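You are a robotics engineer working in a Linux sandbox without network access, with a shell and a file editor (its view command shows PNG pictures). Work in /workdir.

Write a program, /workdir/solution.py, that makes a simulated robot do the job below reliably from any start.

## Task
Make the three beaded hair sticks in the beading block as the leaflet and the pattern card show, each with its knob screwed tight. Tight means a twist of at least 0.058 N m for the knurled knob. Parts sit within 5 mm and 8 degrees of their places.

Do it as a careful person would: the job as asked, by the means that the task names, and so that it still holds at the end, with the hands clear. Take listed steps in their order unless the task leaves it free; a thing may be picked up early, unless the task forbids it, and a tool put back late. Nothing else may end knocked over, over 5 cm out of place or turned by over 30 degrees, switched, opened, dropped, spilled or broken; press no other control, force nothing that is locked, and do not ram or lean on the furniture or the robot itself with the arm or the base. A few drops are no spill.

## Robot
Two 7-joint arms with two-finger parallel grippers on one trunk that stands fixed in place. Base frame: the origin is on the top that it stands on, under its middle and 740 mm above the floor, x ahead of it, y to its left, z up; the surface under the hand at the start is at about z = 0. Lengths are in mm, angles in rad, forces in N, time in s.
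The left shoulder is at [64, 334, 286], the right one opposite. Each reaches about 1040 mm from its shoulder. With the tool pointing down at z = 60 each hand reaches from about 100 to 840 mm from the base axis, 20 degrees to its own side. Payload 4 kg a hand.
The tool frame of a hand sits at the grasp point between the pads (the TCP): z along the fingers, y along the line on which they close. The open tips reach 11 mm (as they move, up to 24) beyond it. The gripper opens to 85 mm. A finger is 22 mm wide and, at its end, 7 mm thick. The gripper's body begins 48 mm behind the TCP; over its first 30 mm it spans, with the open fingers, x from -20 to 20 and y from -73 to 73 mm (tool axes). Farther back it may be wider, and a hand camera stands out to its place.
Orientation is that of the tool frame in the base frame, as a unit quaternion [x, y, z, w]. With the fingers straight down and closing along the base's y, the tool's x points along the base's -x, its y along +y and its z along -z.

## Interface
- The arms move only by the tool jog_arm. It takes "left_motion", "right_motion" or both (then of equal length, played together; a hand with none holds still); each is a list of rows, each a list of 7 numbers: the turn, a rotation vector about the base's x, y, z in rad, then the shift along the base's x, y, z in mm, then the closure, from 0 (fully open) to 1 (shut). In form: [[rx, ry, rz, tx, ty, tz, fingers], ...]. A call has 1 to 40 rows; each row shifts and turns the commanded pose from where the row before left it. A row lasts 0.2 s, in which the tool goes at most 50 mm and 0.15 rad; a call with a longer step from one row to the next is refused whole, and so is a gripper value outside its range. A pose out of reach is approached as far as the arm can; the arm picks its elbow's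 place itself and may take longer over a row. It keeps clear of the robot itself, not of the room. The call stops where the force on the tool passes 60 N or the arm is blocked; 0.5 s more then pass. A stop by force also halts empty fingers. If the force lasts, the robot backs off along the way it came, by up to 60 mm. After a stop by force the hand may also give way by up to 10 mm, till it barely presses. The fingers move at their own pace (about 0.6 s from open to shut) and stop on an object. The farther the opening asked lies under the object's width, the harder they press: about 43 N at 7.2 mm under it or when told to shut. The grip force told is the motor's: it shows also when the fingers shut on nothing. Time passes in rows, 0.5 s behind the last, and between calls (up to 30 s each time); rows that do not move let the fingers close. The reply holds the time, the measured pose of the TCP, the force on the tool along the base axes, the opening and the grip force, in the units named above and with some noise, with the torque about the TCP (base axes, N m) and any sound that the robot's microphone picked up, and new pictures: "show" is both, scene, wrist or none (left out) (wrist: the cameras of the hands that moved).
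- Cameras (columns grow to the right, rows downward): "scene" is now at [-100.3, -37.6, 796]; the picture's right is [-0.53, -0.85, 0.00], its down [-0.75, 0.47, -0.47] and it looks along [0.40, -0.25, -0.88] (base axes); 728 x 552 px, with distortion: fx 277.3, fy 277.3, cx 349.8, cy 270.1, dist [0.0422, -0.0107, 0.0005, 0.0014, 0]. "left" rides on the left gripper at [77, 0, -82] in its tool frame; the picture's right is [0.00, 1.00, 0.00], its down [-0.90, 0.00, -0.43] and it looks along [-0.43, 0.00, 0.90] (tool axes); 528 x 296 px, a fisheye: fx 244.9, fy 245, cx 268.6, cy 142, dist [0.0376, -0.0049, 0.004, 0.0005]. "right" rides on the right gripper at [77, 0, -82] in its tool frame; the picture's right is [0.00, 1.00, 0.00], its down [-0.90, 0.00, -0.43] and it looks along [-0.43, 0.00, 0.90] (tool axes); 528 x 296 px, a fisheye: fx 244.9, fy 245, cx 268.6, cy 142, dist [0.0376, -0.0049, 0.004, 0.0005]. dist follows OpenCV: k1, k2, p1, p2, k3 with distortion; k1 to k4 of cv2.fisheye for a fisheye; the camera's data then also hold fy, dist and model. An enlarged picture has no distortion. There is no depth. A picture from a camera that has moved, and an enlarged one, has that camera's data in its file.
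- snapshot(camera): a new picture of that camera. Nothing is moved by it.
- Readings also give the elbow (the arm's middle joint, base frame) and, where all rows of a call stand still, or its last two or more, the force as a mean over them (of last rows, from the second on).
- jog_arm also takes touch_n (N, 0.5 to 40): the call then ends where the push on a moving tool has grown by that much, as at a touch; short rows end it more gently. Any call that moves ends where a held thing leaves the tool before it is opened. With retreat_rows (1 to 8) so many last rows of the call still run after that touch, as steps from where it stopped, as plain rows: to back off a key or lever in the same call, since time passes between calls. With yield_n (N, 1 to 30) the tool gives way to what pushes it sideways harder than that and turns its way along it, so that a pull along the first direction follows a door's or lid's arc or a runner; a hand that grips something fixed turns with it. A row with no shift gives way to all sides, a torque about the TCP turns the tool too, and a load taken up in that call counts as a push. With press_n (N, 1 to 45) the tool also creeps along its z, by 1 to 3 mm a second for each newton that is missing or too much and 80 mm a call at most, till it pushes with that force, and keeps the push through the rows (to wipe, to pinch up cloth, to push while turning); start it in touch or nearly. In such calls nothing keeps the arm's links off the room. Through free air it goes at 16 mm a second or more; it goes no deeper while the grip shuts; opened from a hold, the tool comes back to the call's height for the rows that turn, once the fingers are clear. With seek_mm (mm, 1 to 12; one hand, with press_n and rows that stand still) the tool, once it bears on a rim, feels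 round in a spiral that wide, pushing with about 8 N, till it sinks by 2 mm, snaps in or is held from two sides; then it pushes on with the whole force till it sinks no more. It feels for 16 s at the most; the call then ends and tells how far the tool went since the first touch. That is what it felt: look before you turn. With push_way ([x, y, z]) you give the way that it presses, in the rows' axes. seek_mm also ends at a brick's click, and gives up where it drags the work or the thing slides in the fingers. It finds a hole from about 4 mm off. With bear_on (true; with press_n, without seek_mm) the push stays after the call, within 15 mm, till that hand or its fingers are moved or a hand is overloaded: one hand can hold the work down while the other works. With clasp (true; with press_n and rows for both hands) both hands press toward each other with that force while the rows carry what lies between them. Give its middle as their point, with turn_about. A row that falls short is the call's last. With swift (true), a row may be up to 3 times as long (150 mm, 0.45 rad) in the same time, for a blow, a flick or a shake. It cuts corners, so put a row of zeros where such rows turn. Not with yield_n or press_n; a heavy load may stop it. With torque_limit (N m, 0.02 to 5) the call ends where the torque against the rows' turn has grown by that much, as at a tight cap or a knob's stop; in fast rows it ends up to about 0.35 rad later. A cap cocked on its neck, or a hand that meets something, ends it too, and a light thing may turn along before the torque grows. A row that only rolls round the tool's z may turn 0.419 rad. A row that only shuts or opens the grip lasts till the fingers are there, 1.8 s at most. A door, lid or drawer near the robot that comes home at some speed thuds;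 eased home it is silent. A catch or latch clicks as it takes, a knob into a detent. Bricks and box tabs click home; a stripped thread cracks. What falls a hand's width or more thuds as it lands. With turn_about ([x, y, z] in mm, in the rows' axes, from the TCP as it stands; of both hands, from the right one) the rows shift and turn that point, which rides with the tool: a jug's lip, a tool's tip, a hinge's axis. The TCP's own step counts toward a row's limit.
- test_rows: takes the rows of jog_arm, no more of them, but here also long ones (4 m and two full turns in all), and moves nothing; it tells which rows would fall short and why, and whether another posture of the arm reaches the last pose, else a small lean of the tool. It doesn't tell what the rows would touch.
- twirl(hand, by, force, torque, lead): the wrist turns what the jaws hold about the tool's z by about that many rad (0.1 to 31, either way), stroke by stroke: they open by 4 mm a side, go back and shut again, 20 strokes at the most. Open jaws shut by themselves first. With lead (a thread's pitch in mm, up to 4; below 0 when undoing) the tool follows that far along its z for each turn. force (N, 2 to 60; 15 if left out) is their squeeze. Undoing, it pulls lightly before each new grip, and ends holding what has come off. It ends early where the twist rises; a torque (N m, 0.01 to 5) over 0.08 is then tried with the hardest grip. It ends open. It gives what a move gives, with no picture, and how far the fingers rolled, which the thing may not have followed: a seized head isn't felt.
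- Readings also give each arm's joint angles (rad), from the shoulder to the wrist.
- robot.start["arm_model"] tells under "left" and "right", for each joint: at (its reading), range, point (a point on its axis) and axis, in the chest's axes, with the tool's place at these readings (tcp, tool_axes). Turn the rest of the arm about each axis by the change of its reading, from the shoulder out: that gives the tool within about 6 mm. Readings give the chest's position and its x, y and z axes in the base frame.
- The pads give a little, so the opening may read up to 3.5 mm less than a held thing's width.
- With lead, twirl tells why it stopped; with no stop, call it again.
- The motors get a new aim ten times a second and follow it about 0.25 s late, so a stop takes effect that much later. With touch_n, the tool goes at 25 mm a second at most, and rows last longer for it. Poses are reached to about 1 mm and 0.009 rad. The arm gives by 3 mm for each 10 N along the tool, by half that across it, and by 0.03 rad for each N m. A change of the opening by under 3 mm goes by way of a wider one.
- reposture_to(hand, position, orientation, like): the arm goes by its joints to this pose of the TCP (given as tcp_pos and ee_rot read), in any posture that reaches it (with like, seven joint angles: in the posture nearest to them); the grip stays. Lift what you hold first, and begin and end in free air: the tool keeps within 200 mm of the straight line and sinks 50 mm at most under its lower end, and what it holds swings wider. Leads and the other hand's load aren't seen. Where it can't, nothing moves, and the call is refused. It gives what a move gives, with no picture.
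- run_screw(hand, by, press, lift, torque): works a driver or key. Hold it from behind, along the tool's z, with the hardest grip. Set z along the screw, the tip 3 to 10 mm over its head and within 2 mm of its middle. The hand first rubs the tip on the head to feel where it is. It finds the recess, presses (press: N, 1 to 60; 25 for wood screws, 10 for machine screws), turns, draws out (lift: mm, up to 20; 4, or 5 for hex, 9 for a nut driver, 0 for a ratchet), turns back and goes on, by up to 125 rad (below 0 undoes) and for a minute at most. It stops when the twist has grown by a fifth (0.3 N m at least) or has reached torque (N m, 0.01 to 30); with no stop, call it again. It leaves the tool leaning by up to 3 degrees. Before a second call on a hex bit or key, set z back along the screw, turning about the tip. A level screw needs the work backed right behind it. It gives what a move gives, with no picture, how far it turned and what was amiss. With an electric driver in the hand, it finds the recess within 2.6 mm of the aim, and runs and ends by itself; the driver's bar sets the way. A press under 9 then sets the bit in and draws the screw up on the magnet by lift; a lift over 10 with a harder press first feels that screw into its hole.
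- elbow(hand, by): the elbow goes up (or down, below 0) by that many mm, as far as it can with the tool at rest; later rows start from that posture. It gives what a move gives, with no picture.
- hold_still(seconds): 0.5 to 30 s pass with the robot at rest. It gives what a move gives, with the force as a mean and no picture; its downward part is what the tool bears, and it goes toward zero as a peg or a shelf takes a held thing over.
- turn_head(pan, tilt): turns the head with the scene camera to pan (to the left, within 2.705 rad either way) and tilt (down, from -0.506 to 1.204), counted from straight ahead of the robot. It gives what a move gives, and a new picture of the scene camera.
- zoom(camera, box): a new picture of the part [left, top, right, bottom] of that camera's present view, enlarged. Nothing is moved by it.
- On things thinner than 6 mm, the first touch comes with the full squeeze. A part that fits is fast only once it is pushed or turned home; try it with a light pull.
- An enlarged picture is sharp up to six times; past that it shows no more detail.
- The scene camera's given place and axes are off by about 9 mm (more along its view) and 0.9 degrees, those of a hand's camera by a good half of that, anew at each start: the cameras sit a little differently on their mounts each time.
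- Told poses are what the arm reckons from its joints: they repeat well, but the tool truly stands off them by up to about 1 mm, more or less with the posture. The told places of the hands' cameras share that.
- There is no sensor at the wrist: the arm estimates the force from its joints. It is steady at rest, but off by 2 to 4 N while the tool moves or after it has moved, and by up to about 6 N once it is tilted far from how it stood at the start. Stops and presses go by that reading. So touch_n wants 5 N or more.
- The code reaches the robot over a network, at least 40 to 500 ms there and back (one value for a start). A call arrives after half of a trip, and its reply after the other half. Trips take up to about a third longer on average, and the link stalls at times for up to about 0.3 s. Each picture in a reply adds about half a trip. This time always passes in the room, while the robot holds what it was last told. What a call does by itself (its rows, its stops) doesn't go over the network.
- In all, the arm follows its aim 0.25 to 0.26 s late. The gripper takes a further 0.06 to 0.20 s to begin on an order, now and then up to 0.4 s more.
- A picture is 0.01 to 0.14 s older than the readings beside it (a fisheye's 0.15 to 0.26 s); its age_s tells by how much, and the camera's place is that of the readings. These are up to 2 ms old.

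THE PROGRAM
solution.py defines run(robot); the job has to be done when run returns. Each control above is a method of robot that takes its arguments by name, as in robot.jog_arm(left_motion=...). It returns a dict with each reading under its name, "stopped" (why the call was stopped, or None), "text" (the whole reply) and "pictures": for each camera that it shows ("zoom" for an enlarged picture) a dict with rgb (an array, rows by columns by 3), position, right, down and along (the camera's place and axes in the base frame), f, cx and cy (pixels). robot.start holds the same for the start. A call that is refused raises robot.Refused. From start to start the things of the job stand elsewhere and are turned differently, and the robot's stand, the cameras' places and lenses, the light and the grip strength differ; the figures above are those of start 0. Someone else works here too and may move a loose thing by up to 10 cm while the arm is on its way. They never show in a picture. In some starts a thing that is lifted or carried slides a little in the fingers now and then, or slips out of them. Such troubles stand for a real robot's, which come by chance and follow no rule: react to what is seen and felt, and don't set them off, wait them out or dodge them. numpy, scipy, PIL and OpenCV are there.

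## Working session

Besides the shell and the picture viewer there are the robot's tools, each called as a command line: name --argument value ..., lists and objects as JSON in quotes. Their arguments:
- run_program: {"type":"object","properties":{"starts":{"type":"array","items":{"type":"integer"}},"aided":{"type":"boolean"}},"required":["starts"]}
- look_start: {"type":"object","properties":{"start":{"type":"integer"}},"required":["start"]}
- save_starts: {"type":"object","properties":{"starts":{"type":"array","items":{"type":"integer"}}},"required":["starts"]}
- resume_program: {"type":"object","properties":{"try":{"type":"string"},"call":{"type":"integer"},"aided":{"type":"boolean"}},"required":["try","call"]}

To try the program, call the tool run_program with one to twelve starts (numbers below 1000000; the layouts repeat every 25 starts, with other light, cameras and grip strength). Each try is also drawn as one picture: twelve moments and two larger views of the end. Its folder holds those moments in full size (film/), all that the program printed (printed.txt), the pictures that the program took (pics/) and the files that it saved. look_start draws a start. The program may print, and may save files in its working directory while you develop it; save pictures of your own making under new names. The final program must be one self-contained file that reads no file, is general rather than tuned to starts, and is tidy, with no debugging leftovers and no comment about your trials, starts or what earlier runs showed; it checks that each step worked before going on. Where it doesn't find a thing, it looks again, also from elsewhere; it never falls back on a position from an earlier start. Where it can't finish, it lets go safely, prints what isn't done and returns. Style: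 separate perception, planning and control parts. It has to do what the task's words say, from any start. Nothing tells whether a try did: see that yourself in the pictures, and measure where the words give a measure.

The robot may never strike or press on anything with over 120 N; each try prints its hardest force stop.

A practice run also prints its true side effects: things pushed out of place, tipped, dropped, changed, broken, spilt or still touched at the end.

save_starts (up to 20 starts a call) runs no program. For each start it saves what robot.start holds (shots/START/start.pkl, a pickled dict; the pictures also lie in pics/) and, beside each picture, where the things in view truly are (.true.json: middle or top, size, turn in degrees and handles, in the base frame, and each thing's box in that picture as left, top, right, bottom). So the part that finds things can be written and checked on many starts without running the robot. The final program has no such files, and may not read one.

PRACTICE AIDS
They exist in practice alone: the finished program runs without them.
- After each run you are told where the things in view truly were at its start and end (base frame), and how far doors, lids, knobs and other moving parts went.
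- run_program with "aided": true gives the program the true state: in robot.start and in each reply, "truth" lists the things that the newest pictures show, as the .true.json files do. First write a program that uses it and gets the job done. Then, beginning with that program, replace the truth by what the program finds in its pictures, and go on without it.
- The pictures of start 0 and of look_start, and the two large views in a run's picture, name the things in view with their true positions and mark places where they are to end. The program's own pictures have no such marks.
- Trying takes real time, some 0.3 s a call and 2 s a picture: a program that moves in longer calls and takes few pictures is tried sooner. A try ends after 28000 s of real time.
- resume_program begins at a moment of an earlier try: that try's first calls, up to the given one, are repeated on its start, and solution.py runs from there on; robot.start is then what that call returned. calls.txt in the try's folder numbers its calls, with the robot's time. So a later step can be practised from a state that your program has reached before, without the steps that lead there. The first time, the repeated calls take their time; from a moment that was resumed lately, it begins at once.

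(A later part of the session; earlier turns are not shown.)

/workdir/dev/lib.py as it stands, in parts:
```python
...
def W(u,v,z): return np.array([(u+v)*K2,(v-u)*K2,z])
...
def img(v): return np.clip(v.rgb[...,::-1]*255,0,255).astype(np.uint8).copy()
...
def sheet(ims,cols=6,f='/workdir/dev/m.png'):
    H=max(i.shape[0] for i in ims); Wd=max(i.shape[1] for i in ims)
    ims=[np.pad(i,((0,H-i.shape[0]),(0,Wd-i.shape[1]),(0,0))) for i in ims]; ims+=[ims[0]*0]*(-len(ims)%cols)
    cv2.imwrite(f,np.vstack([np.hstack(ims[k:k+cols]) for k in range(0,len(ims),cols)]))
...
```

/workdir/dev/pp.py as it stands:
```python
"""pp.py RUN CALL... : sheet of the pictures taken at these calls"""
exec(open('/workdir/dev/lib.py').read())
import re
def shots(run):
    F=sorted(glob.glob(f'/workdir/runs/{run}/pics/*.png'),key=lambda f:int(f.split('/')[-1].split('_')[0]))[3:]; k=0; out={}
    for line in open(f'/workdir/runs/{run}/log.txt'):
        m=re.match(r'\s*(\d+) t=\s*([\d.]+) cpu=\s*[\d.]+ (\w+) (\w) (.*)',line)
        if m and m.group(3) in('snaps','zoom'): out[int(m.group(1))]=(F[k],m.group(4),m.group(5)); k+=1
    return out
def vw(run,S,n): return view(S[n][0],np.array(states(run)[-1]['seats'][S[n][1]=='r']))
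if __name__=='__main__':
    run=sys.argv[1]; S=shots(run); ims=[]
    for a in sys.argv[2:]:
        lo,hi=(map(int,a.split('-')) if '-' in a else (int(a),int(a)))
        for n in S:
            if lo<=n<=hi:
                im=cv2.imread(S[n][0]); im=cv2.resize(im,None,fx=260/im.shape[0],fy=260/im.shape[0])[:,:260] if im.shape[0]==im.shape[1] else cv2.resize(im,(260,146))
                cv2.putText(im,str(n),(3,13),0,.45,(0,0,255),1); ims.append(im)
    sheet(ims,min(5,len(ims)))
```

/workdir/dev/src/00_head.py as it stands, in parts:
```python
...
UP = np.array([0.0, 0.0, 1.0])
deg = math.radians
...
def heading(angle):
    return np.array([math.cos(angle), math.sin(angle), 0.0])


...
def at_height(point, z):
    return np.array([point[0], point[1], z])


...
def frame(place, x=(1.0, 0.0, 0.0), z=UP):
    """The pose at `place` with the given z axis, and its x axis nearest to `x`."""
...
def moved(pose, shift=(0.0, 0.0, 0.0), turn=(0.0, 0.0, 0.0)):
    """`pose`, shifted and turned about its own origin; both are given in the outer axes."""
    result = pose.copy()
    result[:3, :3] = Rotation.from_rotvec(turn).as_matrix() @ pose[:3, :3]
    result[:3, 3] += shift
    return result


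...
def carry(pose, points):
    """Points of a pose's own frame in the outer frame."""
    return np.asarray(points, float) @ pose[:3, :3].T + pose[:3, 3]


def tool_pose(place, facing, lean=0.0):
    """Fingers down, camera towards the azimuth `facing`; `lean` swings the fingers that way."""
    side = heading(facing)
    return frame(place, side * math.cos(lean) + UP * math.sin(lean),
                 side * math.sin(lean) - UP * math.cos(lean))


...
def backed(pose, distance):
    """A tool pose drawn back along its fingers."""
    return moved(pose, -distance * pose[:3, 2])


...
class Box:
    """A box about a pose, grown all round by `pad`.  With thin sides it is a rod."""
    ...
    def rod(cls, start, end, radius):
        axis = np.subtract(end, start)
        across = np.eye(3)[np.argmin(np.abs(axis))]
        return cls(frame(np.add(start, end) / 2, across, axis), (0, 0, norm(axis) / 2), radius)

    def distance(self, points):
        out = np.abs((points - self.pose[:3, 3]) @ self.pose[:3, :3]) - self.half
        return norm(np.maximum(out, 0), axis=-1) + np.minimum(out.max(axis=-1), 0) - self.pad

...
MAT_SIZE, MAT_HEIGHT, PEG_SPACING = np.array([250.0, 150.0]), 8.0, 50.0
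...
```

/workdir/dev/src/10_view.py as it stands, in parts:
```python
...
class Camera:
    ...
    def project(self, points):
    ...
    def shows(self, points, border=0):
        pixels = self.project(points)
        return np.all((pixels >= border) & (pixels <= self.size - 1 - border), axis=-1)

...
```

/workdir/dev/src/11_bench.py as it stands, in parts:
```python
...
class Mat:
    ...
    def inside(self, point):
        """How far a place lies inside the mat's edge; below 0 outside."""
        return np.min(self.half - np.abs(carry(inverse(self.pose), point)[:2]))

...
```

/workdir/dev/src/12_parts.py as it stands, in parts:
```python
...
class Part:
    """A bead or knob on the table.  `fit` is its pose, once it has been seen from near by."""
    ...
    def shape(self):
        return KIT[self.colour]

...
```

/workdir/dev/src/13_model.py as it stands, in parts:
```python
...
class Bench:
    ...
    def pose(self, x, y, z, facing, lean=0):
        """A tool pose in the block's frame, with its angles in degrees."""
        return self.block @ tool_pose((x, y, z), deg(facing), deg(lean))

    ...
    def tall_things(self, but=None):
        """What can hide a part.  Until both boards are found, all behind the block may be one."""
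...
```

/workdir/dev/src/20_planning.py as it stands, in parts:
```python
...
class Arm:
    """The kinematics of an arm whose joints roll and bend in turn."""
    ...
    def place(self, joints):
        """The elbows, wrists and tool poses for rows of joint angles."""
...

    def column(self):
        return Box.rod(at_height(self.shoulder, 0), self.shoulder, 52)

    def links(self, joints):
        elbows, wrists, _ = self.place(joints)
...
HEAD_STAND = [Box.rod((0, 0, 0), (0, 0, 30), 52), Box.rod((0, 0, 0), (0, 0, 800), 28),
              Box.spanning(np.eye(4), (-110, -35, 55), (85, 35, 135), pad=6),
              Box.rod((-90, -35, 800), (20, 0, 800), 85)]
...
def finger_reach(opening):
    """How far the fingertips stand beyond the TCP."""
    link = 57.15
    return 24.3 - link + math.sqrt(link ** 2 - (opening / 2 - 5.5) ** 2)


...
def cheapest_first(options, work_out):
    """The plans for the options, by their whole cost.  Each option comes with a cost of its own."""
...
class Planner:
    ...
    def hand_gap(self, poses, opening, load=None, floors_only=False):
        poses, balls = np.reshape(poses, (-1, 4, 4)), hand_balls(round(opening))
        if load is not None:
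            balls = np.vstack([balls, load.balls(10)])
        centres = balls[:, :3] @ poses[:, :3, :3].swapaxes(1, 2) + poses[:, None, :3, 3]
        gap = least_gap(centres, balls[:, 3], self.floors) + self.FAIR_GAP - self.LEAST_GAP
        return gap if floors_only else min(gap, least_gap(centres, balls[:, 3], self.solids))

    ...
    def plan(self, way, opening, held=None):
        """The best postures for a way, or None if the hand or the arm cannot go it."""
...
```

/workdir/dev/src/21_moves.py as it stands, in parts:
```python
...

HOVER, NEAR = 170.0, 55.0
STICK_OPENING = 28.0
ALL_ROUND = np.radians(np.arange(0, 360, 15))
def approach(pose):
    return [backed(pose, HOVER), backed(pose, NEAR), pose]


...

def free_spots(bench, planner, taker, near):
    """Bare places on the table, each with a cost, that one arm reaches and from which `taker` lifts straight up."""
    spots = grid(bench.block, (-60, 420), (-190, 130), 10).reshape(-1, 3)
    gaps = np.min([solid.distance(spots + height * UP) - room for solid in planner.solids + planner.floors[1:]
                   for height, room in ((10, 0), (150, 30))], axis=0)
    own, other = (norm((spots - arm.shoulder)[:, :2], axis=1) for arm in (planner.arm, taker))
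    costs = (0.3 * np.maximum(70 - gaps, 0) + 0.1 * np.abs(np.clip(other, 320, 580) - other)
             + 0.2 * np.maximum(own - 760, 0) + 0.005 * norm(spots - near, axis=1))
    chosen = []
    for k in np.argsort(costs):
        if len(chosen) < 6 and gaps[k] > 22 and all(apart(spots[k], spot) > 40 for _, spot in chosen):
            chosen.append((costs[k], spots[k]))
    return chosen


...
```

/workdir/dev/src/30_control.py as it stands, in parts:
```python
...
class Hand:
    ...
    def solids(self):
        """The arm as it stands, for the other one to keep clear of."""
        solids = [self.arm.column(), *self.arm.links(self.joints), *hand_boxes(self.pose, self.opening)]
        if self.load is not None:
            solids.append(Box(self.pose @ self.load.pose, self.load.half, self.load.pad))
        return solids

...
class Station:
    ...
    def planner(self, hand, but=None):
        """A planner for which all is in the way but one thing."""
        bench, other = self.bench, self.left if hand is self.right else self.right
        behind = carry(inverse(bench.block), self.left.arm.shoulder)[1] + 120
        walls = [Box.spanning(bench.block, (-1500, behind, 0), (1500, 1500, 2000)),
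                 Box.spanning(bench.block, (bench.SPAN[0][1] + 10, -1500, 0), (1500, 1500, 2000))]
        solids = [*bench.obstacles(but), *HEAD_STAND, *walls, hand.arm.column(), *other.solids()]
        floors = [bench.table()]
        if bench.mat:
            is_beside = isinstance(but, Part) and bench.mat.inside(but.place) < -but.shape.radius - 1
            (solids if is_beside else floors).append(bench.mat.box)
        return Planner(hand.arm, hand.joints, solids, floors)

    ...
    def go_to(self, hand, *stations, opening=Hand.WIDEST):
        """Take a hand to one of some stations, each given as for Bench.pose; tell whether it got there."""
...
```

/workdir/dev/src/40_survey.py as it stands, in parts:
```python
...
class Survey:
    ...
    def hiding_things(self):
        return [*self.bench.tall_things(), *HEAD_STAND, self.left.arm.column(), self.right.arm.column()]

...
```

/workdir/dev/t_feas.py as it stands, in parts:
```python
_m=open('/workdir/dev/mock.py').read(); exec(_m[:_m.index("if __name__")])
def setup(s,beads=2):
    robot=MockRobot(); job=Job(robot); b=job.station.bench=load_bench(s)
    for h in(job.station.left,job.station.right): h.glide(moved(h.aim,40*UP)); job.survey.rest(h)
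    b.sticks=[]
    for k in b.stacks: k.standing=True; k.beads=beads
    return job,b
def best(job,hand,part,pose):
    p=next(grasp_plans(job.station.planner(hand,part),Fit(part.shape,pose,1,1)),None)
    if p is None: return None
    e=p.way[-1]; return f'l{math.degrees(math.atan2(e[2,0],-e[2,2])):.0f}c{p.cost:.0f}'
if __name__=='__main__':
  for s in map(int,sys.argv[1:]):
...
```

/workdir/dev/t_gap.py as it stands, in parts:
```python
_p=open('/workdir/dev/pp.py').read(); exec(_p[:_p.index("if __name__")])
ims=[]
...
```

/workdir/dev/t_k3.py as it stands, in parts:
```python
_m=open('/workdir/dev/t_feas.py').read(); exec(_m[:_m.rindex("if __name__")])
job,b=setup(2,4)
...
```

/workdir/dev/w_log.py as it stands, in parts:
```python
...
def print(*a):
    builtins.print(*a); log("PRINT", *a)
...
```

```bash
cd /workdir; ls runs; for r in runs/02[3-9]* runs/030*; do echo $r $(grep -c . $r/log.txt 2>/dev/null) ; grep -h "PRINT trying\|PRINT giving" $r/log.txt 2>/dev/null | cut -c1-90 | sort | uniq -c; done
```

```text
002_start1
003_start0
004_start0
005_start0
006_start0
007_start0
008_start0
009_start0
010_start0
011_start0
012_start0
013_start0
014_start0
015_start0
016_start0
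017_start0
018_start1
018_start12
018_start14
018_start16
018_start17
018_start6
019_start12
019_start16
019_start17
019_start6
020_start0
021_start0
021_start1
021_start2
021_start3
022_start10
022_start11
022_start4
022_start5
022_start6
022_start7
022_start8
022_start9
023_start0
023_start2
023_start6
023_start9
024_start9
025_start0
025_start1
025_start17
025_start9
026_start0
026_start1
026_start17
026_start9
027_start0
027_start1
027_start17
027_start9
028_start9
029_start9
030_start0
030_start12
030_start2
030_start9
runs/023_start0 342
      1 PRINT giving up: dev stop
      1 PRINT trying again: the fingers did not shut on what they went for
      1 PRINT trying again: the purple part is not where it was
runs/023_start2 259
      1 PRINT giving up: dev stop
      1 PRINT trying again: the left hand has no way to where it is needed
runs/023_start6 260
      1 PRINT giving up: dev stop
      1 PRINT trying again: the left hand has no way to where it is needed
runs/023_start9 558
      1 PRINT giving up: the right hand has no way to where it is needed
      1 PRINT trying again: the fingers did not shut on what they went for
      1 PRINT trying again: the left hand has no way to where it is needed
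      8 PRINT trying again: the right hand has no way to where it is needed
      1 PRINT trying again: the teal part is not where it was
runs/024_start9 36
runs/025_start0 8
runs/025_start1 8
runs/025_start17 8
runs/025_start9 8
runs/026_start0 384
      1 PRINT giving up: the right hand has no way to where it is needed
      8 PRINT trying again: the right hand has no way to where it is needed
runs/026_start1 816
      4 PRINT trying again: the pink part is not where it was
      1 PRINT trying again: the teal part is not where it was
runs/026_start17 807
      4 PRINT trying again: the pink part is not where it was
runs/026_start9 813
      2 PRINT trying again: the knob does not get tight
runs/027_start0
runs/027_start1
runs/027_start17
runs/027_start9
runs/028_start9 60
runs/029_start9 90
runs/030_start0 1226
      2 PRINT trying again: the brass part is not where it was
      1 PRINT trying again: the knob is not on its stick
      1 PRINT trying again: the left hand fell short
runs/030_start12 887
      1 PRINT trying again: the teal part is not where it was
runs/030_start2 720
      1 PRINT giving up: the left hand has no way to where it is needed
      1 PRINT trying again: the fingers did not shut on what they went for
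      5 PRINT trying again: the left hand has no way to where it is needed
      1 PRINT trying again: the yellow part is not where it was
runs/030_start9 1018
      1 PRINT trying again: the fingers did not shut on what they went for
      1 PRINT trying again: the knob is not down on its beads
      1 PRINT trying again: the teal part is not where it was
```

```bash
cd /workdir; cat > dev/t_map.py <<'E'
_m=open('/workdir/dev/t_feas.py').read(); exec(_m[:_m.rindex("if __name__")])
s=int(sys.argv[1]); job,b=setup(s); b.parts=[]
print([(uv(x.pose[:3,3]).round(),x.width) for x in b.boards])
U=np.arange(190,660,20); print('     '+''.join(f'{u//10%10}' for u in U))
for v in np.arange(170,-300,-20):
    row=''
    for u in U:
        P=W(u,v,0); pl=job.station.planner(job.station.right)
        solids=[*b.tall_things(),*HEAD_STAND,job.station.right.arm.column()]
        if min(x.distance(P+5*UP) for x in solids)<10: row+='#'; continue
        part=Part('yellow',P,9); pose=frame(at_height(P,6+MAT_HEIGHT*(b.mat.inside(P)>0)),heading(u*.37+v*.11))
        r=best(job,job.station.right,part,pose)
        row+= ('.' if r.startswith('l0') else 'r') if r else 'L' if best(job,job.station.left,part,pose) else 'X'
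    print(f'{v:4d} {row}',flush=True)
E
(time python dev/t_map.py 2 > dev/map2.txt) 2>&1 | grep real &
(time python dev/t_map.py 5 > dev/map5.txt) 2>&1 | grep real &
grep -h -B1 -A0 "None, 'TRUE" runs/02[36]*/log.txt runs/030*/log.txt | grep measure_part | cut -c1-170; wait; paste dev/map2.txt dev/map5.txt
```

```text
      * measure_part ('purple', array([ 528.4, -253. ,    7. ]), None, 'TRUE knurled knob [ 483.7 -243.2    8. ] tilt 0 yaw -144.0')
      * measure_part ('teal', array([ 680.3, -228. ,    7. ]), None, 'TRUE cube bead [ 625.1 -202.2    7. ] tilt 0 yaw 59.0')
      * measure_part ('teal', array([ 735.8, -218.9,    7. ]), None, 'TRUE cube bead [ 656.9 -222.7    7. ] tilt 0 yaw -124.0')
      * measure_part ('pink', array([525.3,  47.2,   7. ]), None, 'TRUE barrel bead [525.4  47.4   7. ] tilt 0 yaw 66.0')
      * measure_part ('pink', array([525.1,  47.1,   7. ]), None, 'TRUE barrel bead [525.4  47.4   7. ] tilt 0 yaw 66.0')
      * measure_part ('pink', array([525.4,  47.2,   7. ]), None, 'TRUE barrel bead [525.4  47.4   7. ] tilt 0 yaw 66.0')
      * measure_part ('pink', array([525.5,  47. ,   7. ]), None, 'TRUE barrel bead [525.4  47.4   7. ] tilt 0 yaw 66.0')
      * measure_part ('pink', array([538.1,  49.5,   7. ]), None, 'TRUE barrel bead [538.1  48.8   7. ] tilt 0 yaw -12.0')
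      * measure_part ('pink', array([538.2,  49.5,   7. ]), None, 'TRUE barrel bead [538.1  48.8   7. ] tilt 0 yaw -12.0')
      * measure_part ('pink', array([536.9,  49.7,   7. ]), None, 'TRUE barrel bead [538.1  48.8   7. ] tilt 0 yaw -12.0')
      * measure_part ('pink', array([538.3,  49.6,   7. ]), None, 'TRUE barrel bead [538.1  48.8   7. ] tilt 0 yaw -12.0')
      * measure_part ('brass', array([548.8, -35.8,   7. ]), None, 'TRUE hair stick [504.2 -38.9  89. ] tilt 1 yaw -34.0')
      * measure_part ('brass', array([301.2, -98.6,   7. ]), None, 'TRUE hair stick [356.4 -38.2  89. ] tilt 2 yaw -62.0')
      * measure_part ('teal', array([ 420.2, -149.4,    7. ]), None, 'TRUE cube bead [ 374.1 -122.3    7. ] tilt 0 yaw -22.0')
      * measure_part ('yellow', array([ 366.6, -104.5,    6. ]), None, 'TRUE hexagon bead [ 285.7 -123.     6. ] tilt 0 yaw -65.0')
      * measure_part ('teal', array([947.8, -37.2,   7. ]), None, 'TRUE cube bead [905.1   2.8   7. ] tilt 0 yaw 118.0')
real	7m49.296s
real	7m52.084s
[(array([558., 140.,   0.]), 260), (array([68., 88.,  0.]), 420)]	[(array([587.,  92.,   0.]), 260), (array([ 36., 188.,   0.]), 420)]
     913579135791357913579135	     913579135791357913579135
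 170 ################XX######	 170 ###############X.r######
 150 ################Xr######	 150 ###############..rX#####
 130 ################X.######	 130 .....#########X...r#####
 110 ################r.......	 110 ...........###.....#####
  90 ################........	  90 ....................###.
  70 ..r...r.rrrrr###........	  70 ........................
  50 ..rrr.r.................	  50 ..rrr.r.................
  30 rrrrrrrr.r..............	  30 rrrrrrrrrr..............
  10 rrrrrrrrrrrrr..rr.......	  10 #rrrrrrrrrrrrr.rr.......
 -10 #rrrrrr###########....rr	 -10 #rrrrrr###########...rrX
 -30 #rrrr###############X...	 -30 #rrrr###############X...
 -50 #Lrrr###############X...	 -50 #Lrrr###############X...
 -70 #LrrrrX###########r.X...	 -70 #LrrrrX###########r.X...
 -90 #LrrrrLrrrrrrrrrr...X...	 -90 #LrrrrLrrrrrrrrrr...X...
-110 #Lrrrrrrrrrrrrrr....X...	-110 #Lrrrrrrrrrrrrrr....X...
-130 #LLL#XXrrrrrrrrrr...X...	-130 #LLL#XXrrrrrrrrrr...X...
-150 #L#####rrrrrrrrrr...X...	-150 #L#####rrrrrrrrrr...X...
-170 XL######rrrrrrrrr....rrr	-170 LL######rrrrrrrrr....rrr
-190 rL######rrrrrrrrr.......	-190 rr######rrrrrrrrr.......
-210 rr######rrrrrrrrr.......	-210 rr######rrrrrrrrr.......
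-230 rr#####rrrrrrrrrr.......	-230 rr#####rrrrrrrrrr.......
-250 rrrr##rrrrrrrrrrr.......	-250 rrrr##rrrrrrrrrrr.......
-270 rrrrrrrrrrrrrrrr........	-270 rrrrrrrrrrrrrrrr........
-290 rrrrrrrrrrrrrrrr........	-290 rrrrrrrrrrrrrrrr........
```

```bash
cd /workdir; grep -n "yellow" runs/030_start2/log.txt | tail -8 | cut -c1-200; grep -n "zoom\|snaps" runs/030_start2/log.txt | tail -14 | cut -c1-140; cat > dev/tmp.py <<'E'
_p=open('/workdir/dev/pp.py').read(); exec(_p[:_p.index("if __name__")])
run='030_start2'; S=shots(run); arm=Arm(START0,'right'); c=at_height(arm.shoulder,0)
ims=[]
for n in list(S)[-12:]:
    v=vw(run,S,n)
    if not v.shows(np.array([W(286,-123,6)]),10).all(): continue
    im=img(v); s=2 if v.fisheye else 1; im=cv2.resize(im,None,fx=s,fy=s,interpolation=cv2.INTER_CUBIC)
    for r,z,col in((46,0,(0,0,255)),(52,0,(255,0,0)),(46,60,(0,200,0))):
        for p in v.project(np.array([c+r*heading(a)+z*UP for a in np.arange(0,6.28,.1)])): cv2.circle(im,tuple((p*s).astype(int)),1,col,-1)
    cv2.putText(im,str(n),(3,13),0,.45,(0,0,255),1); ims.append(im); print(n,im.shape)
sheet(ims[:2]+ims[-2:],2)
E
python dev/tmp.py
```

```text
688:      * measure_part ('yellow', array([ 285.8, -123.4,    6. ]), ('yellow', 'q=0.78 at=[ 284.7 -123.7    6. ] axis=[0.0, 0.0, 1.0]'), 'TRUE hexagon bead [ 285.7 -123.     6. ] tilt 0 yaw -65.0')
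695:      * is_shown (True, 'yellow', 0.7, 'yellow', array([ 285.6, -123.3,    6. ]), 'TRUE hexagon bead [ 285.7 -123.     6. ] tilt 0 yaw -65.0')
696:      * measure_part ('yellow', array([ 284.7, -123.7,    6. ]), ('yellow', 'q=0.76 at=[ 285.6 -123.3    6. ] axis=[0.0, 0.0, 1.0]'), 'TRUE hexagon bead [ 285.7 -123.     6. ] tilt 0 yaw -65.0')
705:      * is_shown (True, 'yellow', 0.71, 'yellow', array([ 284.6, -123.8,    6. ]), 'TRUE hexagon bead [ 285.7 -123.     6. ] tilt 0 yaw -65.0')
706:      * measure_part ('yellow', array([ 285.6, -123.3,    6. ]), ('yellow', 'q=0.79 at=[ 284.6 -123.8    6. ] axis=[0.0, 0.0, 1.0]'), 'TRUE hexagon bead [ 285.7 -123.     6. ] tilt 0 yaw -65.0')
713:      * is_shown (True, 'yellow', 0.7, 'yellow', array([ 285.6, -123.3,    6. ]), 'TRUE hexagon bead [ 285.7 -123.     6. ] tilt 0 yaw -65.0')
714:      * measure_part ('yellow', array([ 284.6, -123.8,    6. ]), ('yellow', 'q=0.76 at=[ 285.6 -123.3    6. ] axis=[0.0, 0.0, 1.0]'), 'TRUE hexagon bead [ 285.7 -123.     6. ] tilt 0 yaw -65.0')
718:PRINT stick 1 is not done: the yellow bead is not on, its knob is not tight
598: 485 t= 692.8 cpu= 0.0 zoom r [[163, 0, 381, 218]] close_up<examine<take<fetch<add_bead
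602: 488 t= 698.1 cpu= 0.0 zoom r [[228, 49, 316, 137]] close_up<examine<take<fetch<add_bead
611: 495 t= 715.8 cpu= 0.0 zoom l [[226, 42, 314, 130]] close_up<examine<take<fetch<add_bead
621: 502 t= 731.0 cpu= 0.0 zoom r [[227, 50, 315, 138]] close_up<examine<take<fetch<add_bead
629: 508 t= 744.6 cpu= 0.0 zoom l [[226, 41, 314, 129]] close_up<examine<take<fetch<add_bead
639: 515 t= 759.9 cpu= 0.0 zoom r [[227, 50, 315, 138]] close_up<examine<take<fetch<add_bead
648: 522 t= 772.9 cpu= 0.0 zoom r [[229, 102, 317, 190]] close_up<examine<take<fetch<add_bead
658: 530 t= 791.8 cpu= 0.0 zoom l [[227, 42, 315, 130]] close_up<examine<take<fetch<add_bead
668: 537 t= 807.0 cpu= 0.0 zoom r [[228, 50, 316, 138]] close_up<examine<take<fetch<add_bead
676: 543 t= 820.1 cpu= 0.0 zoom l [[227, 41, 315, 129]] close_up<examine<take<fetch<add_bead
686: 550 t= 835.2 cpu= 0.0 zoom r [[227, 50, 315, 138]] close_up<examine<take<fetch<add_bead
694: 556 t= 848.2 cpu= 0.0 zoom l [[227, 42, 315, 130]] close_up<examine<take<fetch<add_bead
704: 563 t= 863.1 cpu= 0.0 zoom r [[227, 49, 315, 137]] close_up<examine<take<fetch<add_bead
712: 569 t= 876.4 cpu= 0.0 zoom l [[228, 41, 316, 129]] close_up<examine<take<fetch<add_bead
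495 (528, 528, 3)
502 (528, 528, 3)
508 (528, 528, 3)
515 (528, 528, 3)
522 (528, 528, 3)
530 (528, 528, 3)
537 (528, 528, 3)
543 (528, 528, 3)
550 (528, 528, 3)
556 (528, 528, 3)
563 (528, 528, 3)
569 (528, 528, 3)
```

View /workdir/dev/m.png

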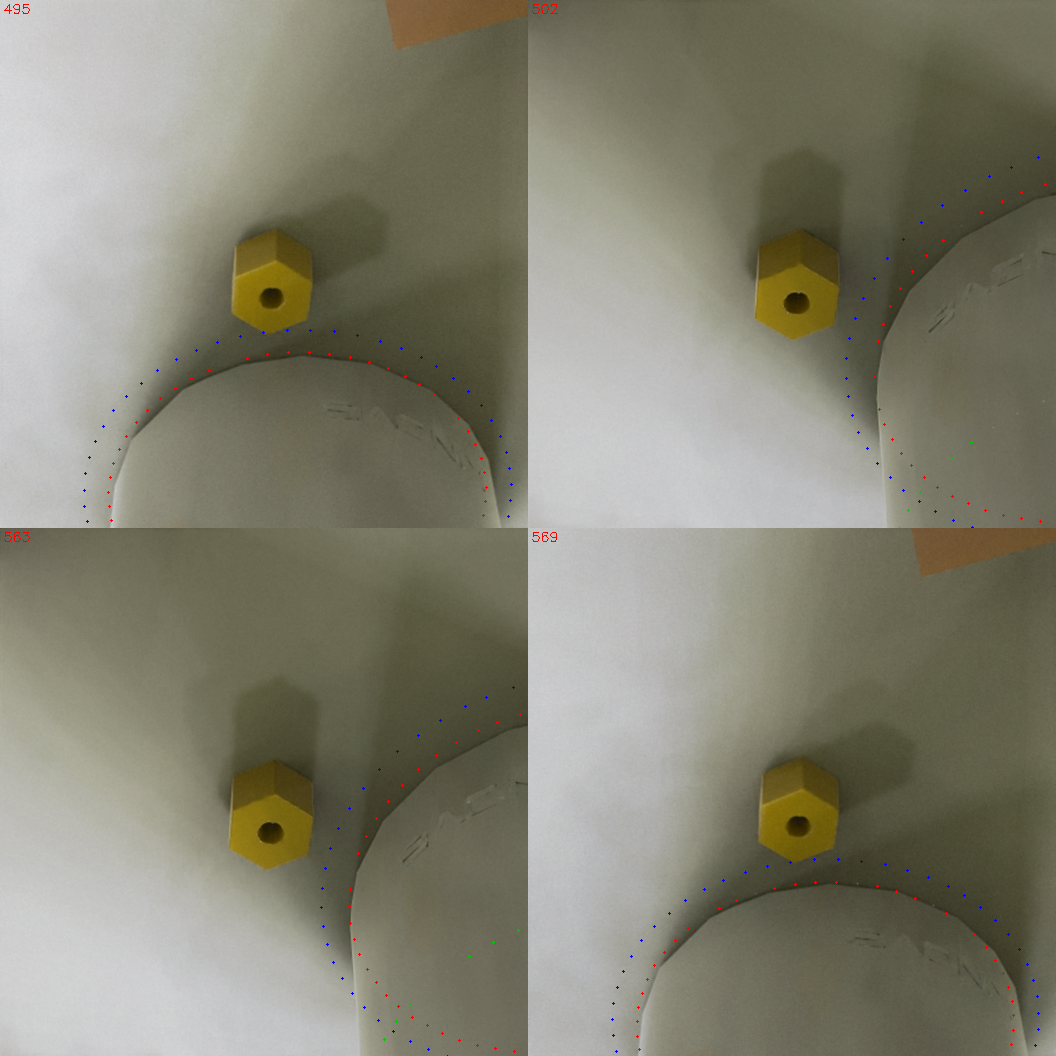

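```bash
cd /workdir; sed -n 636,660p runs/030_start2/log.txt | cut -c1-230; sed -n 1,229p dev/src/10_view.py | sed -n 95,229p
```

```text
 512 t= 757.6 cpu= 0.0 repos r [] [ 341.2 -108.5  195.8] o=60.2 g=0 F=[ 0.2 -1.7 -0.4] q=[-1.37, -0.08, -1.06, 2.38, -0.15, 1.15, -0.12] dq=0.10 reach<take<fetch<add_bead
 513 t= 758.8 cpu= 0.0 jog_a r [1] [ 341.5 -108.   195.7] o=28.2 g=0 F=[ 0.5 -1.7 -0.2] open_to<reach<take<fetch<add_bead
 514 t= 759.9 cpu= 0.0 hold_ r [0.5] [ 341.5 -108.   195.9] o=28.2 g=0 F=[ 0.4 -1.6  0. ] wait<close_up<examine<take<fetch<add_bead
 515 t= 759.9 cpu= 0.0 zoom r [[227, 50, 315, 138]] close_up<examine<take<fetch<add_bead
      * is_shown (True, 'yellow', 0.7, 'yellow', array([ 284.5, -123.5,    6. ]), 'TRUE hexagon bead [ 285.7 -123.     6. ] tilt 0 yaw -65.0')
      * measure_part ('yellow', array([ 285.6, -123.1,    6. ]), ('yellow', 'q=0.78 at=[ 284.5 -123.5    6. ] axis=[0.0, 0.0, 1.0]'), 'TRUE hexagon bead [ 285.7 -123.     6. ] tilt 0 yaw -65.0')
 516 t= 763.9 cpu= 2.3 repos r [] [389.3 -53.6 260.5] o=28.2 g=0 F=[-0.2 -1.3 -1.2] q=[-1.17, -0.19, -1.08, 2.11, -0.1, 1.32, -0.12] dq=0.06 reach<take<fetch<add_bead
 517 t= 769.1 cpu= 0.0 repos r [] [267.1 -16.5 167.1] o=28.2 g=0 F=[ 1.8 -0.4  0.6] q=[0.55, 0.45, -0.44, 2.09, 0.15, 1.27, -0.16] dq=0.01 reach<take<fetch<add_bead
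 518 t= 769.1 cpu= 0.0 test_ r [2] reach<take<fetch<add_bead
 519 t= 770.5 cpu= 0.0 jog_a r [1] [267.2 -16.6 167.1] o=25.0 g=0 F=[ 1.9 -0.4  0.7] open_to<reach<take<fetch<add_bead
 520 t= 771.7 cpu= 0.0 jog_a r [3] [277.8 -81.7  73.1] o=25.0 g=0 F=[-0.1 -0.7  1. ] glide<reach<take<fetch<add_bead
 521 t= 772.9 cpu= 0.0 hold_ r [0.5] [277.7 -81.7  73.1] o=25.0 g=0 F=[-0.1 -0.6  0.7] wait<close_up<examine<take<fetch<add_bead
 522 t= 772.9 cpu= 0.0 zoom r [[229, 102, 317, 190]] close_up<examine<take<fetch<add_bead
      * is_shown (True, 'yellow', 0.58, 'yellow', array([ 285.4, -123.4,    6. ]), 'TRUE hexagon bead [ 285.7 -123.     6. ] tilt 0 yaw -65.0')
      * measure_part ('yellow', array([ 284.5, -123.5,    6. ]), ('yellow', 'q=0.59 at=[ 285.4 -123.4    6. ] axis=[0.0, 0.0, 1.0]'), 'TRUE hexagon bead [ 285.7 -123.     6. ] tilt 0 yaw -65.0')
 523 t= 778.0 cpu= 2.9 repos r [] [263.1  10.3 135.5] o=25.0 g=0 F=[ 0.7 -1.4 -0.4] q=[0.62, 0.31, -0.31, 2.24, 0.12, 0.93, 0.11] dq=0.01 reach<go_to<rest<fetch<add_bead
 524 t= 781.4 cpu= 0.0 repos r [] [ 661.9 -199.5  370.3] o=25.0 g=0 F=[ 2.  -0.6  0.4] q=[-0.4, -0.16, 0.65, 1.93, -0.38, 0.96, -0.7] dq=0.04 reach<go_to<rest<fetch<add_bead
 525 t= 783.3 cpu= 0.0 repos r [] [ 549.5 -191.1  240.2] o=25.0 g=0 F=[ 1.4 -1.2  0.6] q=[-0.59, 0.19, 0.84, 2.1, -0.57, 1.32, -0.65] dq=0.03 reach<go_to<rest<fetch<add_bead
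 526 t= 784.5 cpu= 0.0 jog_a r [1] [ 549.2 -190.8  239.8] o=60.2 g=0 F=[ 1.2 -1.   0.8] open_to<reach<go_to<rest<fetch<add_bead
 527 t= 789.4 cpu= 0.5 repos l [] [300.6 -67.  195.5] o=60.8 g=0 F=[ 0.1  1.3 -1. ] q=[1.22, 0.73, 0.0, 1.22, -0.38, 1.17, -1.6] dq=0.00 reach<take<fetch<add_bead
 528 t= 790.7 cpu= 0.0 jog_a l [1] [300.5 -66.9 195.5] o=27.5 g=0 F=[ 0.4  1.5 -1.1] open_to<reach<take<fetch<add_bead
 529 t= 791.8 cpu= 0.0 hold_ r [0.5] [ 549.2 -190.8  239.8] o=60.2 g=0 F=[ 0.7 -0.6  0. ] wait<close_up<examine<take<fetch<add_bead
 530 t= 791.8 cpu= 0.0 zoom l [[227, 42, 315, 130]] close_up<examine<take<fetch<add_bead
      * is_shown (True, 'yellow', 0.7, 'yellow', array([ 285.4, -123.1,    6. ]), 'TRUE hexagon bead [ 285.7 -123.     6. ] tilt 0 yaw -65.0')
      * measure_part ('yellow', array([ 285.4, -123.4,    6. ]), ('yellow', 'q=0.76 at=[ 285.4 -123.1    6. ] axis=[0.0, 0.0, 1.0]'), 'TRUE hexagon bead [ 285.7 -123.     6. ] tilt 0 yaw -65.0')
        return self._edges[key]


def grid(pose, x_range, y_range, step):
    """Points in rows on the xy plane of a pose."""
    x, y = np.meshgrid(*map(np.arange, *zip(x_range, y_range), np.broadcast_to(step, 2)))
    return carry(pose, np.dstack([x, y, np.zeros_like(x)]))


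def smooth(image, sigma):
    return cv2.GaussianBlur(image.astype(np.float32), (0, 0), sigma)


def hsv(rgb):
    """Hue in degrees, saturation and value."""
    return cv2.split(cv2.cvtColor(rgb, cv2.COLOR_RGB2HSV))


def peaks(score, least, spacing):
    """Rows and columns of the local maxima above `least`, highest first."""
    around = cv2.dilate(score, np.ones((2 * spacing + 1,) * 2, np.uint8))
    found = np.argwhere((score >= around) & (score > least))
    return [tuple(at) for at in found[np.argsort(-score[tuple(found.T)])]]


def blobs(mask):
    """Rows and columns of each connected patch of a mask."""
    count, labels, boxes, _ = cv2.connectedComponentsWithStats(mask.astype(np.uint8), connectivity=4)
    for label in range(1, count):
        left, top, width, height, area = boxes[label]
        if area >= 6:
            rows, columns = np.nonzero(labels[top:top + height, left:left + width] == label)
            yield rows + top, columns + left


def ring_kernel(inner, outer, step):
    ticks = np.arange(-math.ceil(outer / step), math.ceil(outer / step) + 1) * step
    radius = np.hypot(*np.meshgrid(ticks, ticks))
    kernel = ((radius >= inner) & (radius <= outer)).astype(np.float32)
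    return kernel / kernel.sum()


def meeting_point(eyes, rays):
    """The point nearest to all rays; the last but one axis counts the rays."""
    across = np.eye(3) - rays[..., :, None] * rays[..., None, :]
    pull = (across @ np.asarray(eyes)[..., None]).sum(-3)
    return np.linalg.solve(across.sum(-3) + 1e-9 * np.eye(3), pull)[..., 0]


# ---- Fitting a known shape to the edges in pictures ----------------------------------

def edge_match(shape, pose, view, edges, shifts=np.zeros((1, 2))):
    """For each shift in the picture: the edge length that is found, and the length looked for."""
    middles, spans, weights = shape.edges(pose, view.eye)
    start, end = view.project([middles - spans / 2, middles + spans / 2])
    x, y = (end - start).T
    length = np.hypot(x, y) + 1e-9
    weights = weights * length / view.scale(pose[:3, 3])
    way = np.column_stack([x * x - y * y, 2 * x * y]) * (weights / length ** 2)[:, None]
    pixels = ((start + end) / 2 + shifts[:, None]).astype(np.float32)
    inside = np.all((pixels[0] >= 0) & (pixels[0] < view.size), axis=1)
    found = cv2.remap(edges, pixels, None, cv2.INTER_LINEAR)
    return np.einsum("sij,ij->s", found, way), weights[inside].sum()


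@dataclass
class Fit:
    shape: Shape
    pose: np.ndarray
    found: float
    sought: float

    @property
    def evidence(self):
        """Edges that show speak for the pose, and those that are missing against it."""
        return self.found - 0.25 * self.sought

    @property
    def quality(self):
        return self.found / max(self.sought, 1.0)

    @property
    def place(self):
        return self.pose[:3, 3]


def sweep(shape, pose, view, reach, at=(0.0, 0.0, 0.0)):
    """The best fit among level shifts of a pose by up to `reach`; `at` is the point that counts."""
    point = carry(pose, at)
    scale = view.scale(point)
    ticks = np.arange(-reach, reach + 0.01, 0.5)
    shifts = np.array([(x, y) for x in ticks for y in ticks if math.hypot(x, y) <= reach]) * scale
    shifts = shifts[np.argsort(norm(shifts, axis=1))]
    found, sought = edge_match(shape, pose, view, view.edges(0.2 * scale, 0.3 * scale), shifts)
    best = np.argmax(found)
    shift = view.on_level(view.project(point) + shifts[best], point[2]) - point
    return Fit(shape, moved(pose, shift), found[best], sought)


def refine(shape, pose, views, freedoms, stiffness=0.0):
    """The best fit near a pose.

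    Each freedom is a shift and a turn of about the size to try; `stiffness` is the evidence
    that one such step has to bring.
    """
    freedoms = np.array([np.concatenate(freedom) for freedom in freedoms], float)
    maps = [view.edges(0.2 * view.scale(pose[:3, 3])) for view in views]

    def fit_at(steps):
        change = steps @ freedoms
        trial = moved(pose, change[:3], change[3:])
        found, sought = zip(*(edge_match(shape, trial, *pair) for pair in zip(views, maps)))
        return Fit(shape, trial, float(np.sum(found)), sum(sought))

    count = len(freedoms)
    best = minimize(lambda steps: stiffness * steps @ steps - fit_at(steps).evidence, np.zeros(count),
                    method="Nelder-Mead",
                    options={"initial_simplex": np.vstack([np.zeros(count), np.eye(count)]),
                             "xatol": 0.04, "fatol": 0.02})
    return fit_at(best.x)


def sliding(*directions):
    return [(0.5 * np.asarray(direction), np.zeros(3)) for direction in directions]


def turning(*axes, by=0.06):
    return [(np.zeros(3), by * np.asarray(axis)) for axis in axes]


def best_of(fits):
    return max(fits, key=lambda fit: fit.evidence)


LEVEL = sliding((1, 0, 0), (0, 1, 0))
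```

```bash
cd /workdir; python - <<'E'
import re
p='dev/src/20_planning.py'; s=open(p).read()
s=s.replace('''    def column(self):
        return Box.rod(at_height(self.shoulder, 0), self.shoulder, 52)
''','''    def column(self):
        """The arm's fixed foot, and the link that turns on top of it."""
        return [Box.rod(at_height(self.shoulder, low), self.shoulder, radius) for low, radius in ((0, 46.5), (200, 52))]
''')
open(p,'w').write(s)
p='dev/src/30_control.py'; s=open(p).read()
s=s.replace("[self.arm.column(), *self.arm.links","[*self.arm.column(), *self.arm.links").replace("*walls, hand.arm.column(),","*walls, *hand.arm.column(),")
open(p,'w').write(s)
p='dev/src/40_survey.py'; s=open(p).read()
s=s.replace("self.left.arm.column(), self.right.arm.column()]","*self.left.arm.column(), *self.right.arm.column()]")
open(p,'w').write(s)
E
grep -n "column()" dev/src/*.py dev/*.py | cut -c1-150
cat > dev/t_edge.py <<'E'
_m=open('/workdir/dev/t_feas.py').read(); exec(_m[:_m.rindex("if __name__")])
def spots(gap):
    r=9+gap
    for a in range(-120,240,30): yield 'col%d'%a,(276+(46+r)*math.cos(deg(a)),-191+(46+r)*math.sin(deg(a)))
    for u in(325,350,380,430,500,535): yield 'blk-',(u,-62-r)
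    for u in(325,380,430,535): yield 'blk+',(u,-18+r)
    for u in(298-r,562+r): yield 'tab',(u,-40)
    for u in(320-r,540+r): yield 'corner',(u,-52-r)
    for v in(-140,-80,-40): yield 'mat',(593-r,v)
    for u in(620,750): yield 'mat',(u,-165-r)
    for v in(-120,-60): yield 'cradle',(195+r,v)
if __name__=='__main__':
  s=int(sys.argv[1]); job,b=setup(s); b.parts=[]
  for name,(u,v) in spots(float(sys.argv[2])):
    P=W(u,v,0); part=Part('yellow',P,9); pose=frame(at_height(P,6),heading(u*.37+v*.11)); t=time.time()
    r=best(job,job.station.right,part,pose)
    print(name,round(u),round(v),r or 'LEFT:'+str(best(job,job.station.left,part,pose)),round(time.time()-t),flush=True)
E
python dev/t_edge.py 2 1 > dev/e_a.txt & python dev/t_edge.py 2 12 > dev/e_b.txt; wait; paste dev/e_a.txt dev/e_b.txt | column -t
```

```text
dev/src/30_control.py:38:        solids = [*self.arm.column(), *self.arm.links(self.joints), *hand_boxes(self.pose, self.opening)]
dev/src/30_control.py:210:        solids = [*bench.obstacles(but), *HEAD_STAND, *walls, *hand.arm.column(), *other.solids()]
dev/src/40_survey.py:108:        return [*self.bench.tall_things(), *HEAD_STAND, *self.left.arm.column(), *self.right.arm.column()]
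dev/sol_030.py:1579:        solids = [self.arm.column(), *self.arm.links(self.joints), *hand_boxes(self.pose, self.opening)]
dev/sol_030.py:1751:        solids = [*bench.obstacles(but), *HEAD_STAND, *walls, hand.arm.column(), *other.solids()]
dev/sol_030.py:1912:        return [*self.bench.tall_things(), *HEAD_STAND, self.left.arm.column(), self.right.arm.column()]
dev/t_map.py:9:        solids=[*b.tall_things(),*HEAD_STAND,job.station.right.arm.column()]bash: column: command not found
```

```bash
cd /workdir; paste dev/e_a.txt dev/e_b.txt | expand -t 40
```

```text
col-120 248 -239 l68c35 2               col-120 242 -249 l-35c17 0
col-90 276 -247 l68c35 2                col-90 276 -258 l-35c16 0
col-60 304 -239 l58c33 2                col-60 310 -249 l58c19 1
col-30 324 -219 l68c36 2                col-30 334 -224 l-35c16 0
col0 332 -191 l68c33 2                  col0 343 -191 l68c23 2
col30 324 -163 LEFT:None 4              col30 334 -158 l58c33 2
col60 304 -143 LEFT:None 4              col60 310 -133 LEFT:None 4
col90 276 -135 LEFT:None 4              col90 276 -124 l-35c18 0
col120 248 -143 LEFT:None 4             col120 242 -133 LEFT:l-25c14 3
col150 228 -163 LEFT:None 4             col150 218 -158 LEFT:l-25c20 3
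col180 220 -191 LEFT:None 5             col180 209 -191 l-35c19 0
col210 228 -219 l68c37 2                col210 218 -224 l-35c17 0
blk- 325 -72 LEFT:None 5                blk- 325 -83 LEFT:None 6
blk- 350 -72 LEFT:None 4                blk- 350 -83 l68c35 2
blk- 380 -72 LEFT:None 4                blk- 380 -83 l68c20 1
blk- 430 -72 LEFT:None 5                blk- 430 -83 l68c18 1
blk- 500 -72 l68c41 3                   blk- 500 -83 l68c21 2
blk- 535 -72 l58c22 2                   blk- 535 -83 l-12c12 1
blk+ 325 -8 LEFT:l0c38 7                blk+ 325 3 l-12c13 1
blk+ 380 -8 LEFT:None 5                 blk+ 380 3 l0c24 2
blk+ 430 -8 LEFT:None 5                 blk+ 430 3 l-12c12 0
blk+ 535 -8 l-0c25 2                    blk+ 535 3 l-12c13 1
tab 288 -40 l58c36 5                    tab 277 -40 l-35c29 4
tab 572 -40 l-25c15 2                   tab 583 -40 l0c8 0
corner 310 -62 LEFT:None 6              corner 299 -73 l58c27 2
corner 550 -62 l0c37 6                  corner 561 -73 l0c5 0
mat 583 -140 l0c16 1                    mat 572 -140 l0c4 0
mat 583 -80 l-12c12 1                   mat 572 -80 l0c4 0
mat 583 -40 l0c8 0                      mat 572 -40 l-25c15 2
mat 620 -175 l0c16 1                    mat 620 -186 l0c3 0
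mat 750 -175 l0c16 1                    mat 750 -186 l0c3 0
cradle 205 -120 LEFT:l-0c24 5           cradle 216 -120 LEFT:l-12c13 4
cradle 205 -60 LEFT:l0c20 8             cradle 216 -60 LEFT:l0c3 6
```

```bash
cd /workdir; cat > dev/tmp.py <<'E'
_m=open('/workdir/dev/t_edge.py').read(); exec(_m[:_m.rindex("if __name__")])
s=2; job,b=setup(s); b.parts=[]
st=eval(sys.argv[1]); print(job.station.go_to(job.station.right,st),job.station.right.joints, uv(job.station.right.arm.place(job.station.right.joints)[0]))
for gap in(1,12):
  for name,(u,v) in spots(gap):
    if not(name.startswith('blk') or name in('col30','col60','col90','col120','col150','col180','corner')): continue
    P=W(u,v,0); part=Part('yellow',P,9); pose=frame(at_height(P,6),heading(u*.37+v*.11)); t=time.time()
    print(name,round(u),round(v),best(job,job.station.left,part,pose),flush=True)
E
python dev/tmp.py "(-100,-560,250,-90,0)" > dev/e_a.txt & python dev/tmp.py "(100,-500,250,-60,0)" > dev/e_b.txt; wait;  paste dev/e_a.txt dev/e_b.txt | expand -t 40
```

```text
True [-2.23  0.3   0.    1.69 -0.    1.15 -0.13] [[ 292.06 -315.88  687.39]]    True [-1.73  0.34  0.    1.63 -0.    1.17 -0.1 ] [[ 359.17 -306.12  681.94]]
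col30 324 -163 None                     col30 324 -163 None
col60 304 -143 None                     col60 304 -143 None
col90 276 -135 None                     col90 276 -135 None
col120 248 -143 None                    col120 248 -143 None
col150 228 -163 None                    col150 228 -163 None
col180 220 -191 None                    col180 220 -191 None
blk- 325 -72 None                       blk- 325 -72 None
blk- 350 -72 None                       blk- 350 -72 None
blk- 380 -72 None                       blk- 380 -72 None
blk- 430 -72 None                       blk- 430 -72 None
blk- 500 -72 None                       blk- 500 -72 None
blk- 535 -72 None                       blk- 535 -72 None
blk+ 325 -8 l0c38                       blk+ 325 -8 l0c38
blk+ 380 -8 None                        blk+ 380 -8 None
blk+ 430 -8 None                        blk+ 430 -8 None
blk+ 535 -8 None                        blk+ 535 -8 None
corner 310 -62 None                     corner 310 -62 None
corner 550 -62 None                     corner 550 -62 None
col30 334 -158 None                     col30 334 -158 None
col60 310 -133 None                     col60 310 -133 None
col90 276 -124 l-25c14                  col90 276 -124 l-25c14
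col120 242 -133 l-25c14                 col120 242 -133 l-25c14
col150 218 -158 l-25c20                 col150 218 -158 l-25c20
col180 209 -191 l-25c15                 col180 209 -191 l-25c15
blk- 325 -83 None                       blk- 325 -83 None
blk- 350 -83 None                       blk- 350 -83 None
blk- 380 -83 None                       blk- 380 -83 None
blk- 430 -83 None                       blk- 430 -83 None
blk- 500 -83 None                       blk- 500 -83 None
blk- 535 -83 None                       blk- 535 -83 None
blk+ 325 3 l-12c13                      blk+ 325 3 l-12c13
blk+ 380 3 l-12c25                      blk+ 380 3 l-12c25
blk+ 430 3 l-12c13                      blk+ 430 3 l-12c13
blk+ 535 3 l-25c21                      blk+ 535 3 l-25c21
corner 299 -73 l-0c21                   corner 299 -73 l-0c21
corner 561 -73 None                     corner 561 -73 None
```

View /workdir/start0/pics/000_scene.png

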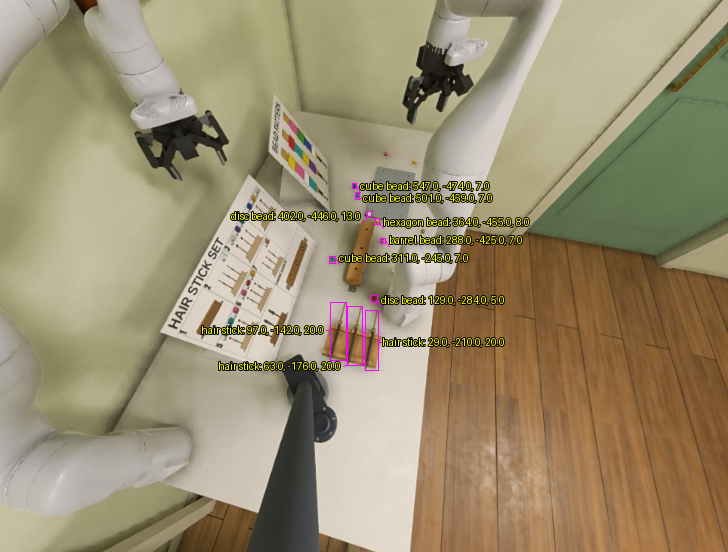

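```bash
cd /workdir; python - <<'E'
p='dev/src/21_moves.py'; s=open(p).read()
s=s.replace('''def free_spots(bench''','''def pushing_plans(planner, part):
    """Plans to push a part with the shut fingers, out of a corner or along a side towards open ground."""
    things, radius = planner.solids + planner.floors[1:], part.shape.radius

    def room(way, distance):
        point = part.place + distance * heading(way)
        return min(60, *(solid.distance(point) for solid in things))

    def work_out(way, aside, facing, lean, roll):
        level = tool_pose(part.place + carry(frame((0, 0, 0), heading(way)), (-radius - 16, aside, 0)), facing, lean)
        start = backed(moved(level, turn=roll * level[:3, 0]), finger_reach(0))
        start = moved(start, (planner.FAIR_GAP + 1 - planner.hand_gap(start, 0, floors_only=True)) * UP)
        end = moved(start, (PUSH + 16) * heading(way))
        if planner.hand_gap([start, end], 0) < planner.LEAST_GAP:
            return None
        return planner.plan(approach(start) + approach(end)[::-1], 0)

    ways = [(-0.5 * room(way, PUSH) - 0.2 * room(way, 3 * PUSH), way) for way in ALL_ROUND
            if min(room(way, distance) for distance in np.linspace(5, PUSH, 8)) > min(radius, room(way, 0) - 1)]
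    return cheapest_first([(cost + abs(aside) + 6 * abs(lean) + 8 * abs(roll), (way, aside, facing, lean, roll))
                           for cost, way in ways for aside in (0, 6, -6) for facing in ALL_ROUND[::2]
                           for lean in np.radians([0, 25, -25, 50]) for roll in np.radians([0, 30, -30])], work_out)


def free_spots(bench''').replace("HOVER, NEAR = 170.0, 55.0","HOVER, NEAR, PUSH = 170.0, 55.0, 45.0")
open(p,'w').write(s)
E
cat > dev/t_push.py <<'E'
_m=open('/workdir/dev/t_edge.py').read(); exec(_m[:_m.rindex("if __name__")])
s=2; job,b=setup(s); b.parts=[]
L=[(324,-163),(304,-143),(276,-135),(248,-143),(228,-163),(220,-191),(325,-72),(350,-72),(380,-72),(430,-72),(380,-8),(430,-8),(310,-62),(310,-133),(325,-83),(330,-147)]
for u,v in L[int(sys.argv[1])::2]:
    part=Part('yellow',W(u,v,6),9); out=[]
    for h in(job.station.right,job.station.left):
        t=time.time(); p=next(pushing_plans(job.station.planner(h,part),part),None)
        out.append((p and (uv(p.way[3][:3,3]-p.way[2][:3,3])[:2].round().tolist(),uv(p.way[2][:3,2]).round(2).tolist(),round(p.cost)),round(time.time()-t,1)))
    print(u,v,out,flush=True)
E
python dev/t_push.py 0 > dev/e_a.txt & python dev/t_push.py 1 > dev/e_b.txt; wait; cat dev/e_a.txt dev/e_b.txt
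```

```text
324 -163 [(([43.0, -43.0], [-0.61, -0.09, -0.78], -10), 11.6), (None, 16.5)]
276 -135 [(([59.0, 16.0], [0.39, -0.48, -0.78], -4), 11.6), (([61.0, -0.0], [0.39, -0.48, -0.78], -5), 13.0)]
228 -163 [(None, 8.1), (None, 9.6)]
325 -72 [(None, 14.0), (None, 16.5)]
380 -72 [(([-61.0, 0.0], [-0.54, 0.54, -0.64], 5), 14.6), (None, 17.1)]
380 -8 [(([-61.0, 0.0], [-0.13, -0.48, -0.87], -2), 12.4), (([-61.0, 0.0], [0.13, -0.48, -0.87], -3), 13.2)]
310 -62 [(None, 8.5), (None, 9.6)]
325 -83 [(None, 15.9), (None, 18.6)]
304 -143 [(None, 13.8), (None, 16.4)]
248 -143 [(None, 9.7), (([53.0, 30.0], [0.11, -0.41, -0.91], 0), 8.6)]
220 -191 [(([-16.0, -59.0], [0.65, 0.51, -0.56], -7), 6.2), (([-16.0, -59.0], [0.41, -0.11, -0.91], -8), 7.0)]
350 -72 [(None, 14.0), (None, 16.6)]
430 -72 [(([61.0, -0.0], [-0.39, 0.48, -0.78], 8), 15.3), (None, 18.6)]
430 -8 [(([-61.0, 0.0], [-0.13, -0.48, -0.87], 4), 14.2), (([61.0, 0.0], [0.13, -0.48, -0.87], 3), 15.5)]
310 -133 [(([-30.0, 53.0], [-0.74, 0.2, -0.64], -14), 8.0), (None, 20.1)]
330 -147 [(([53.0, -31.0], [-0.61, -0.09, -0.78], -27), 3.9), (None, 20.7)]
```

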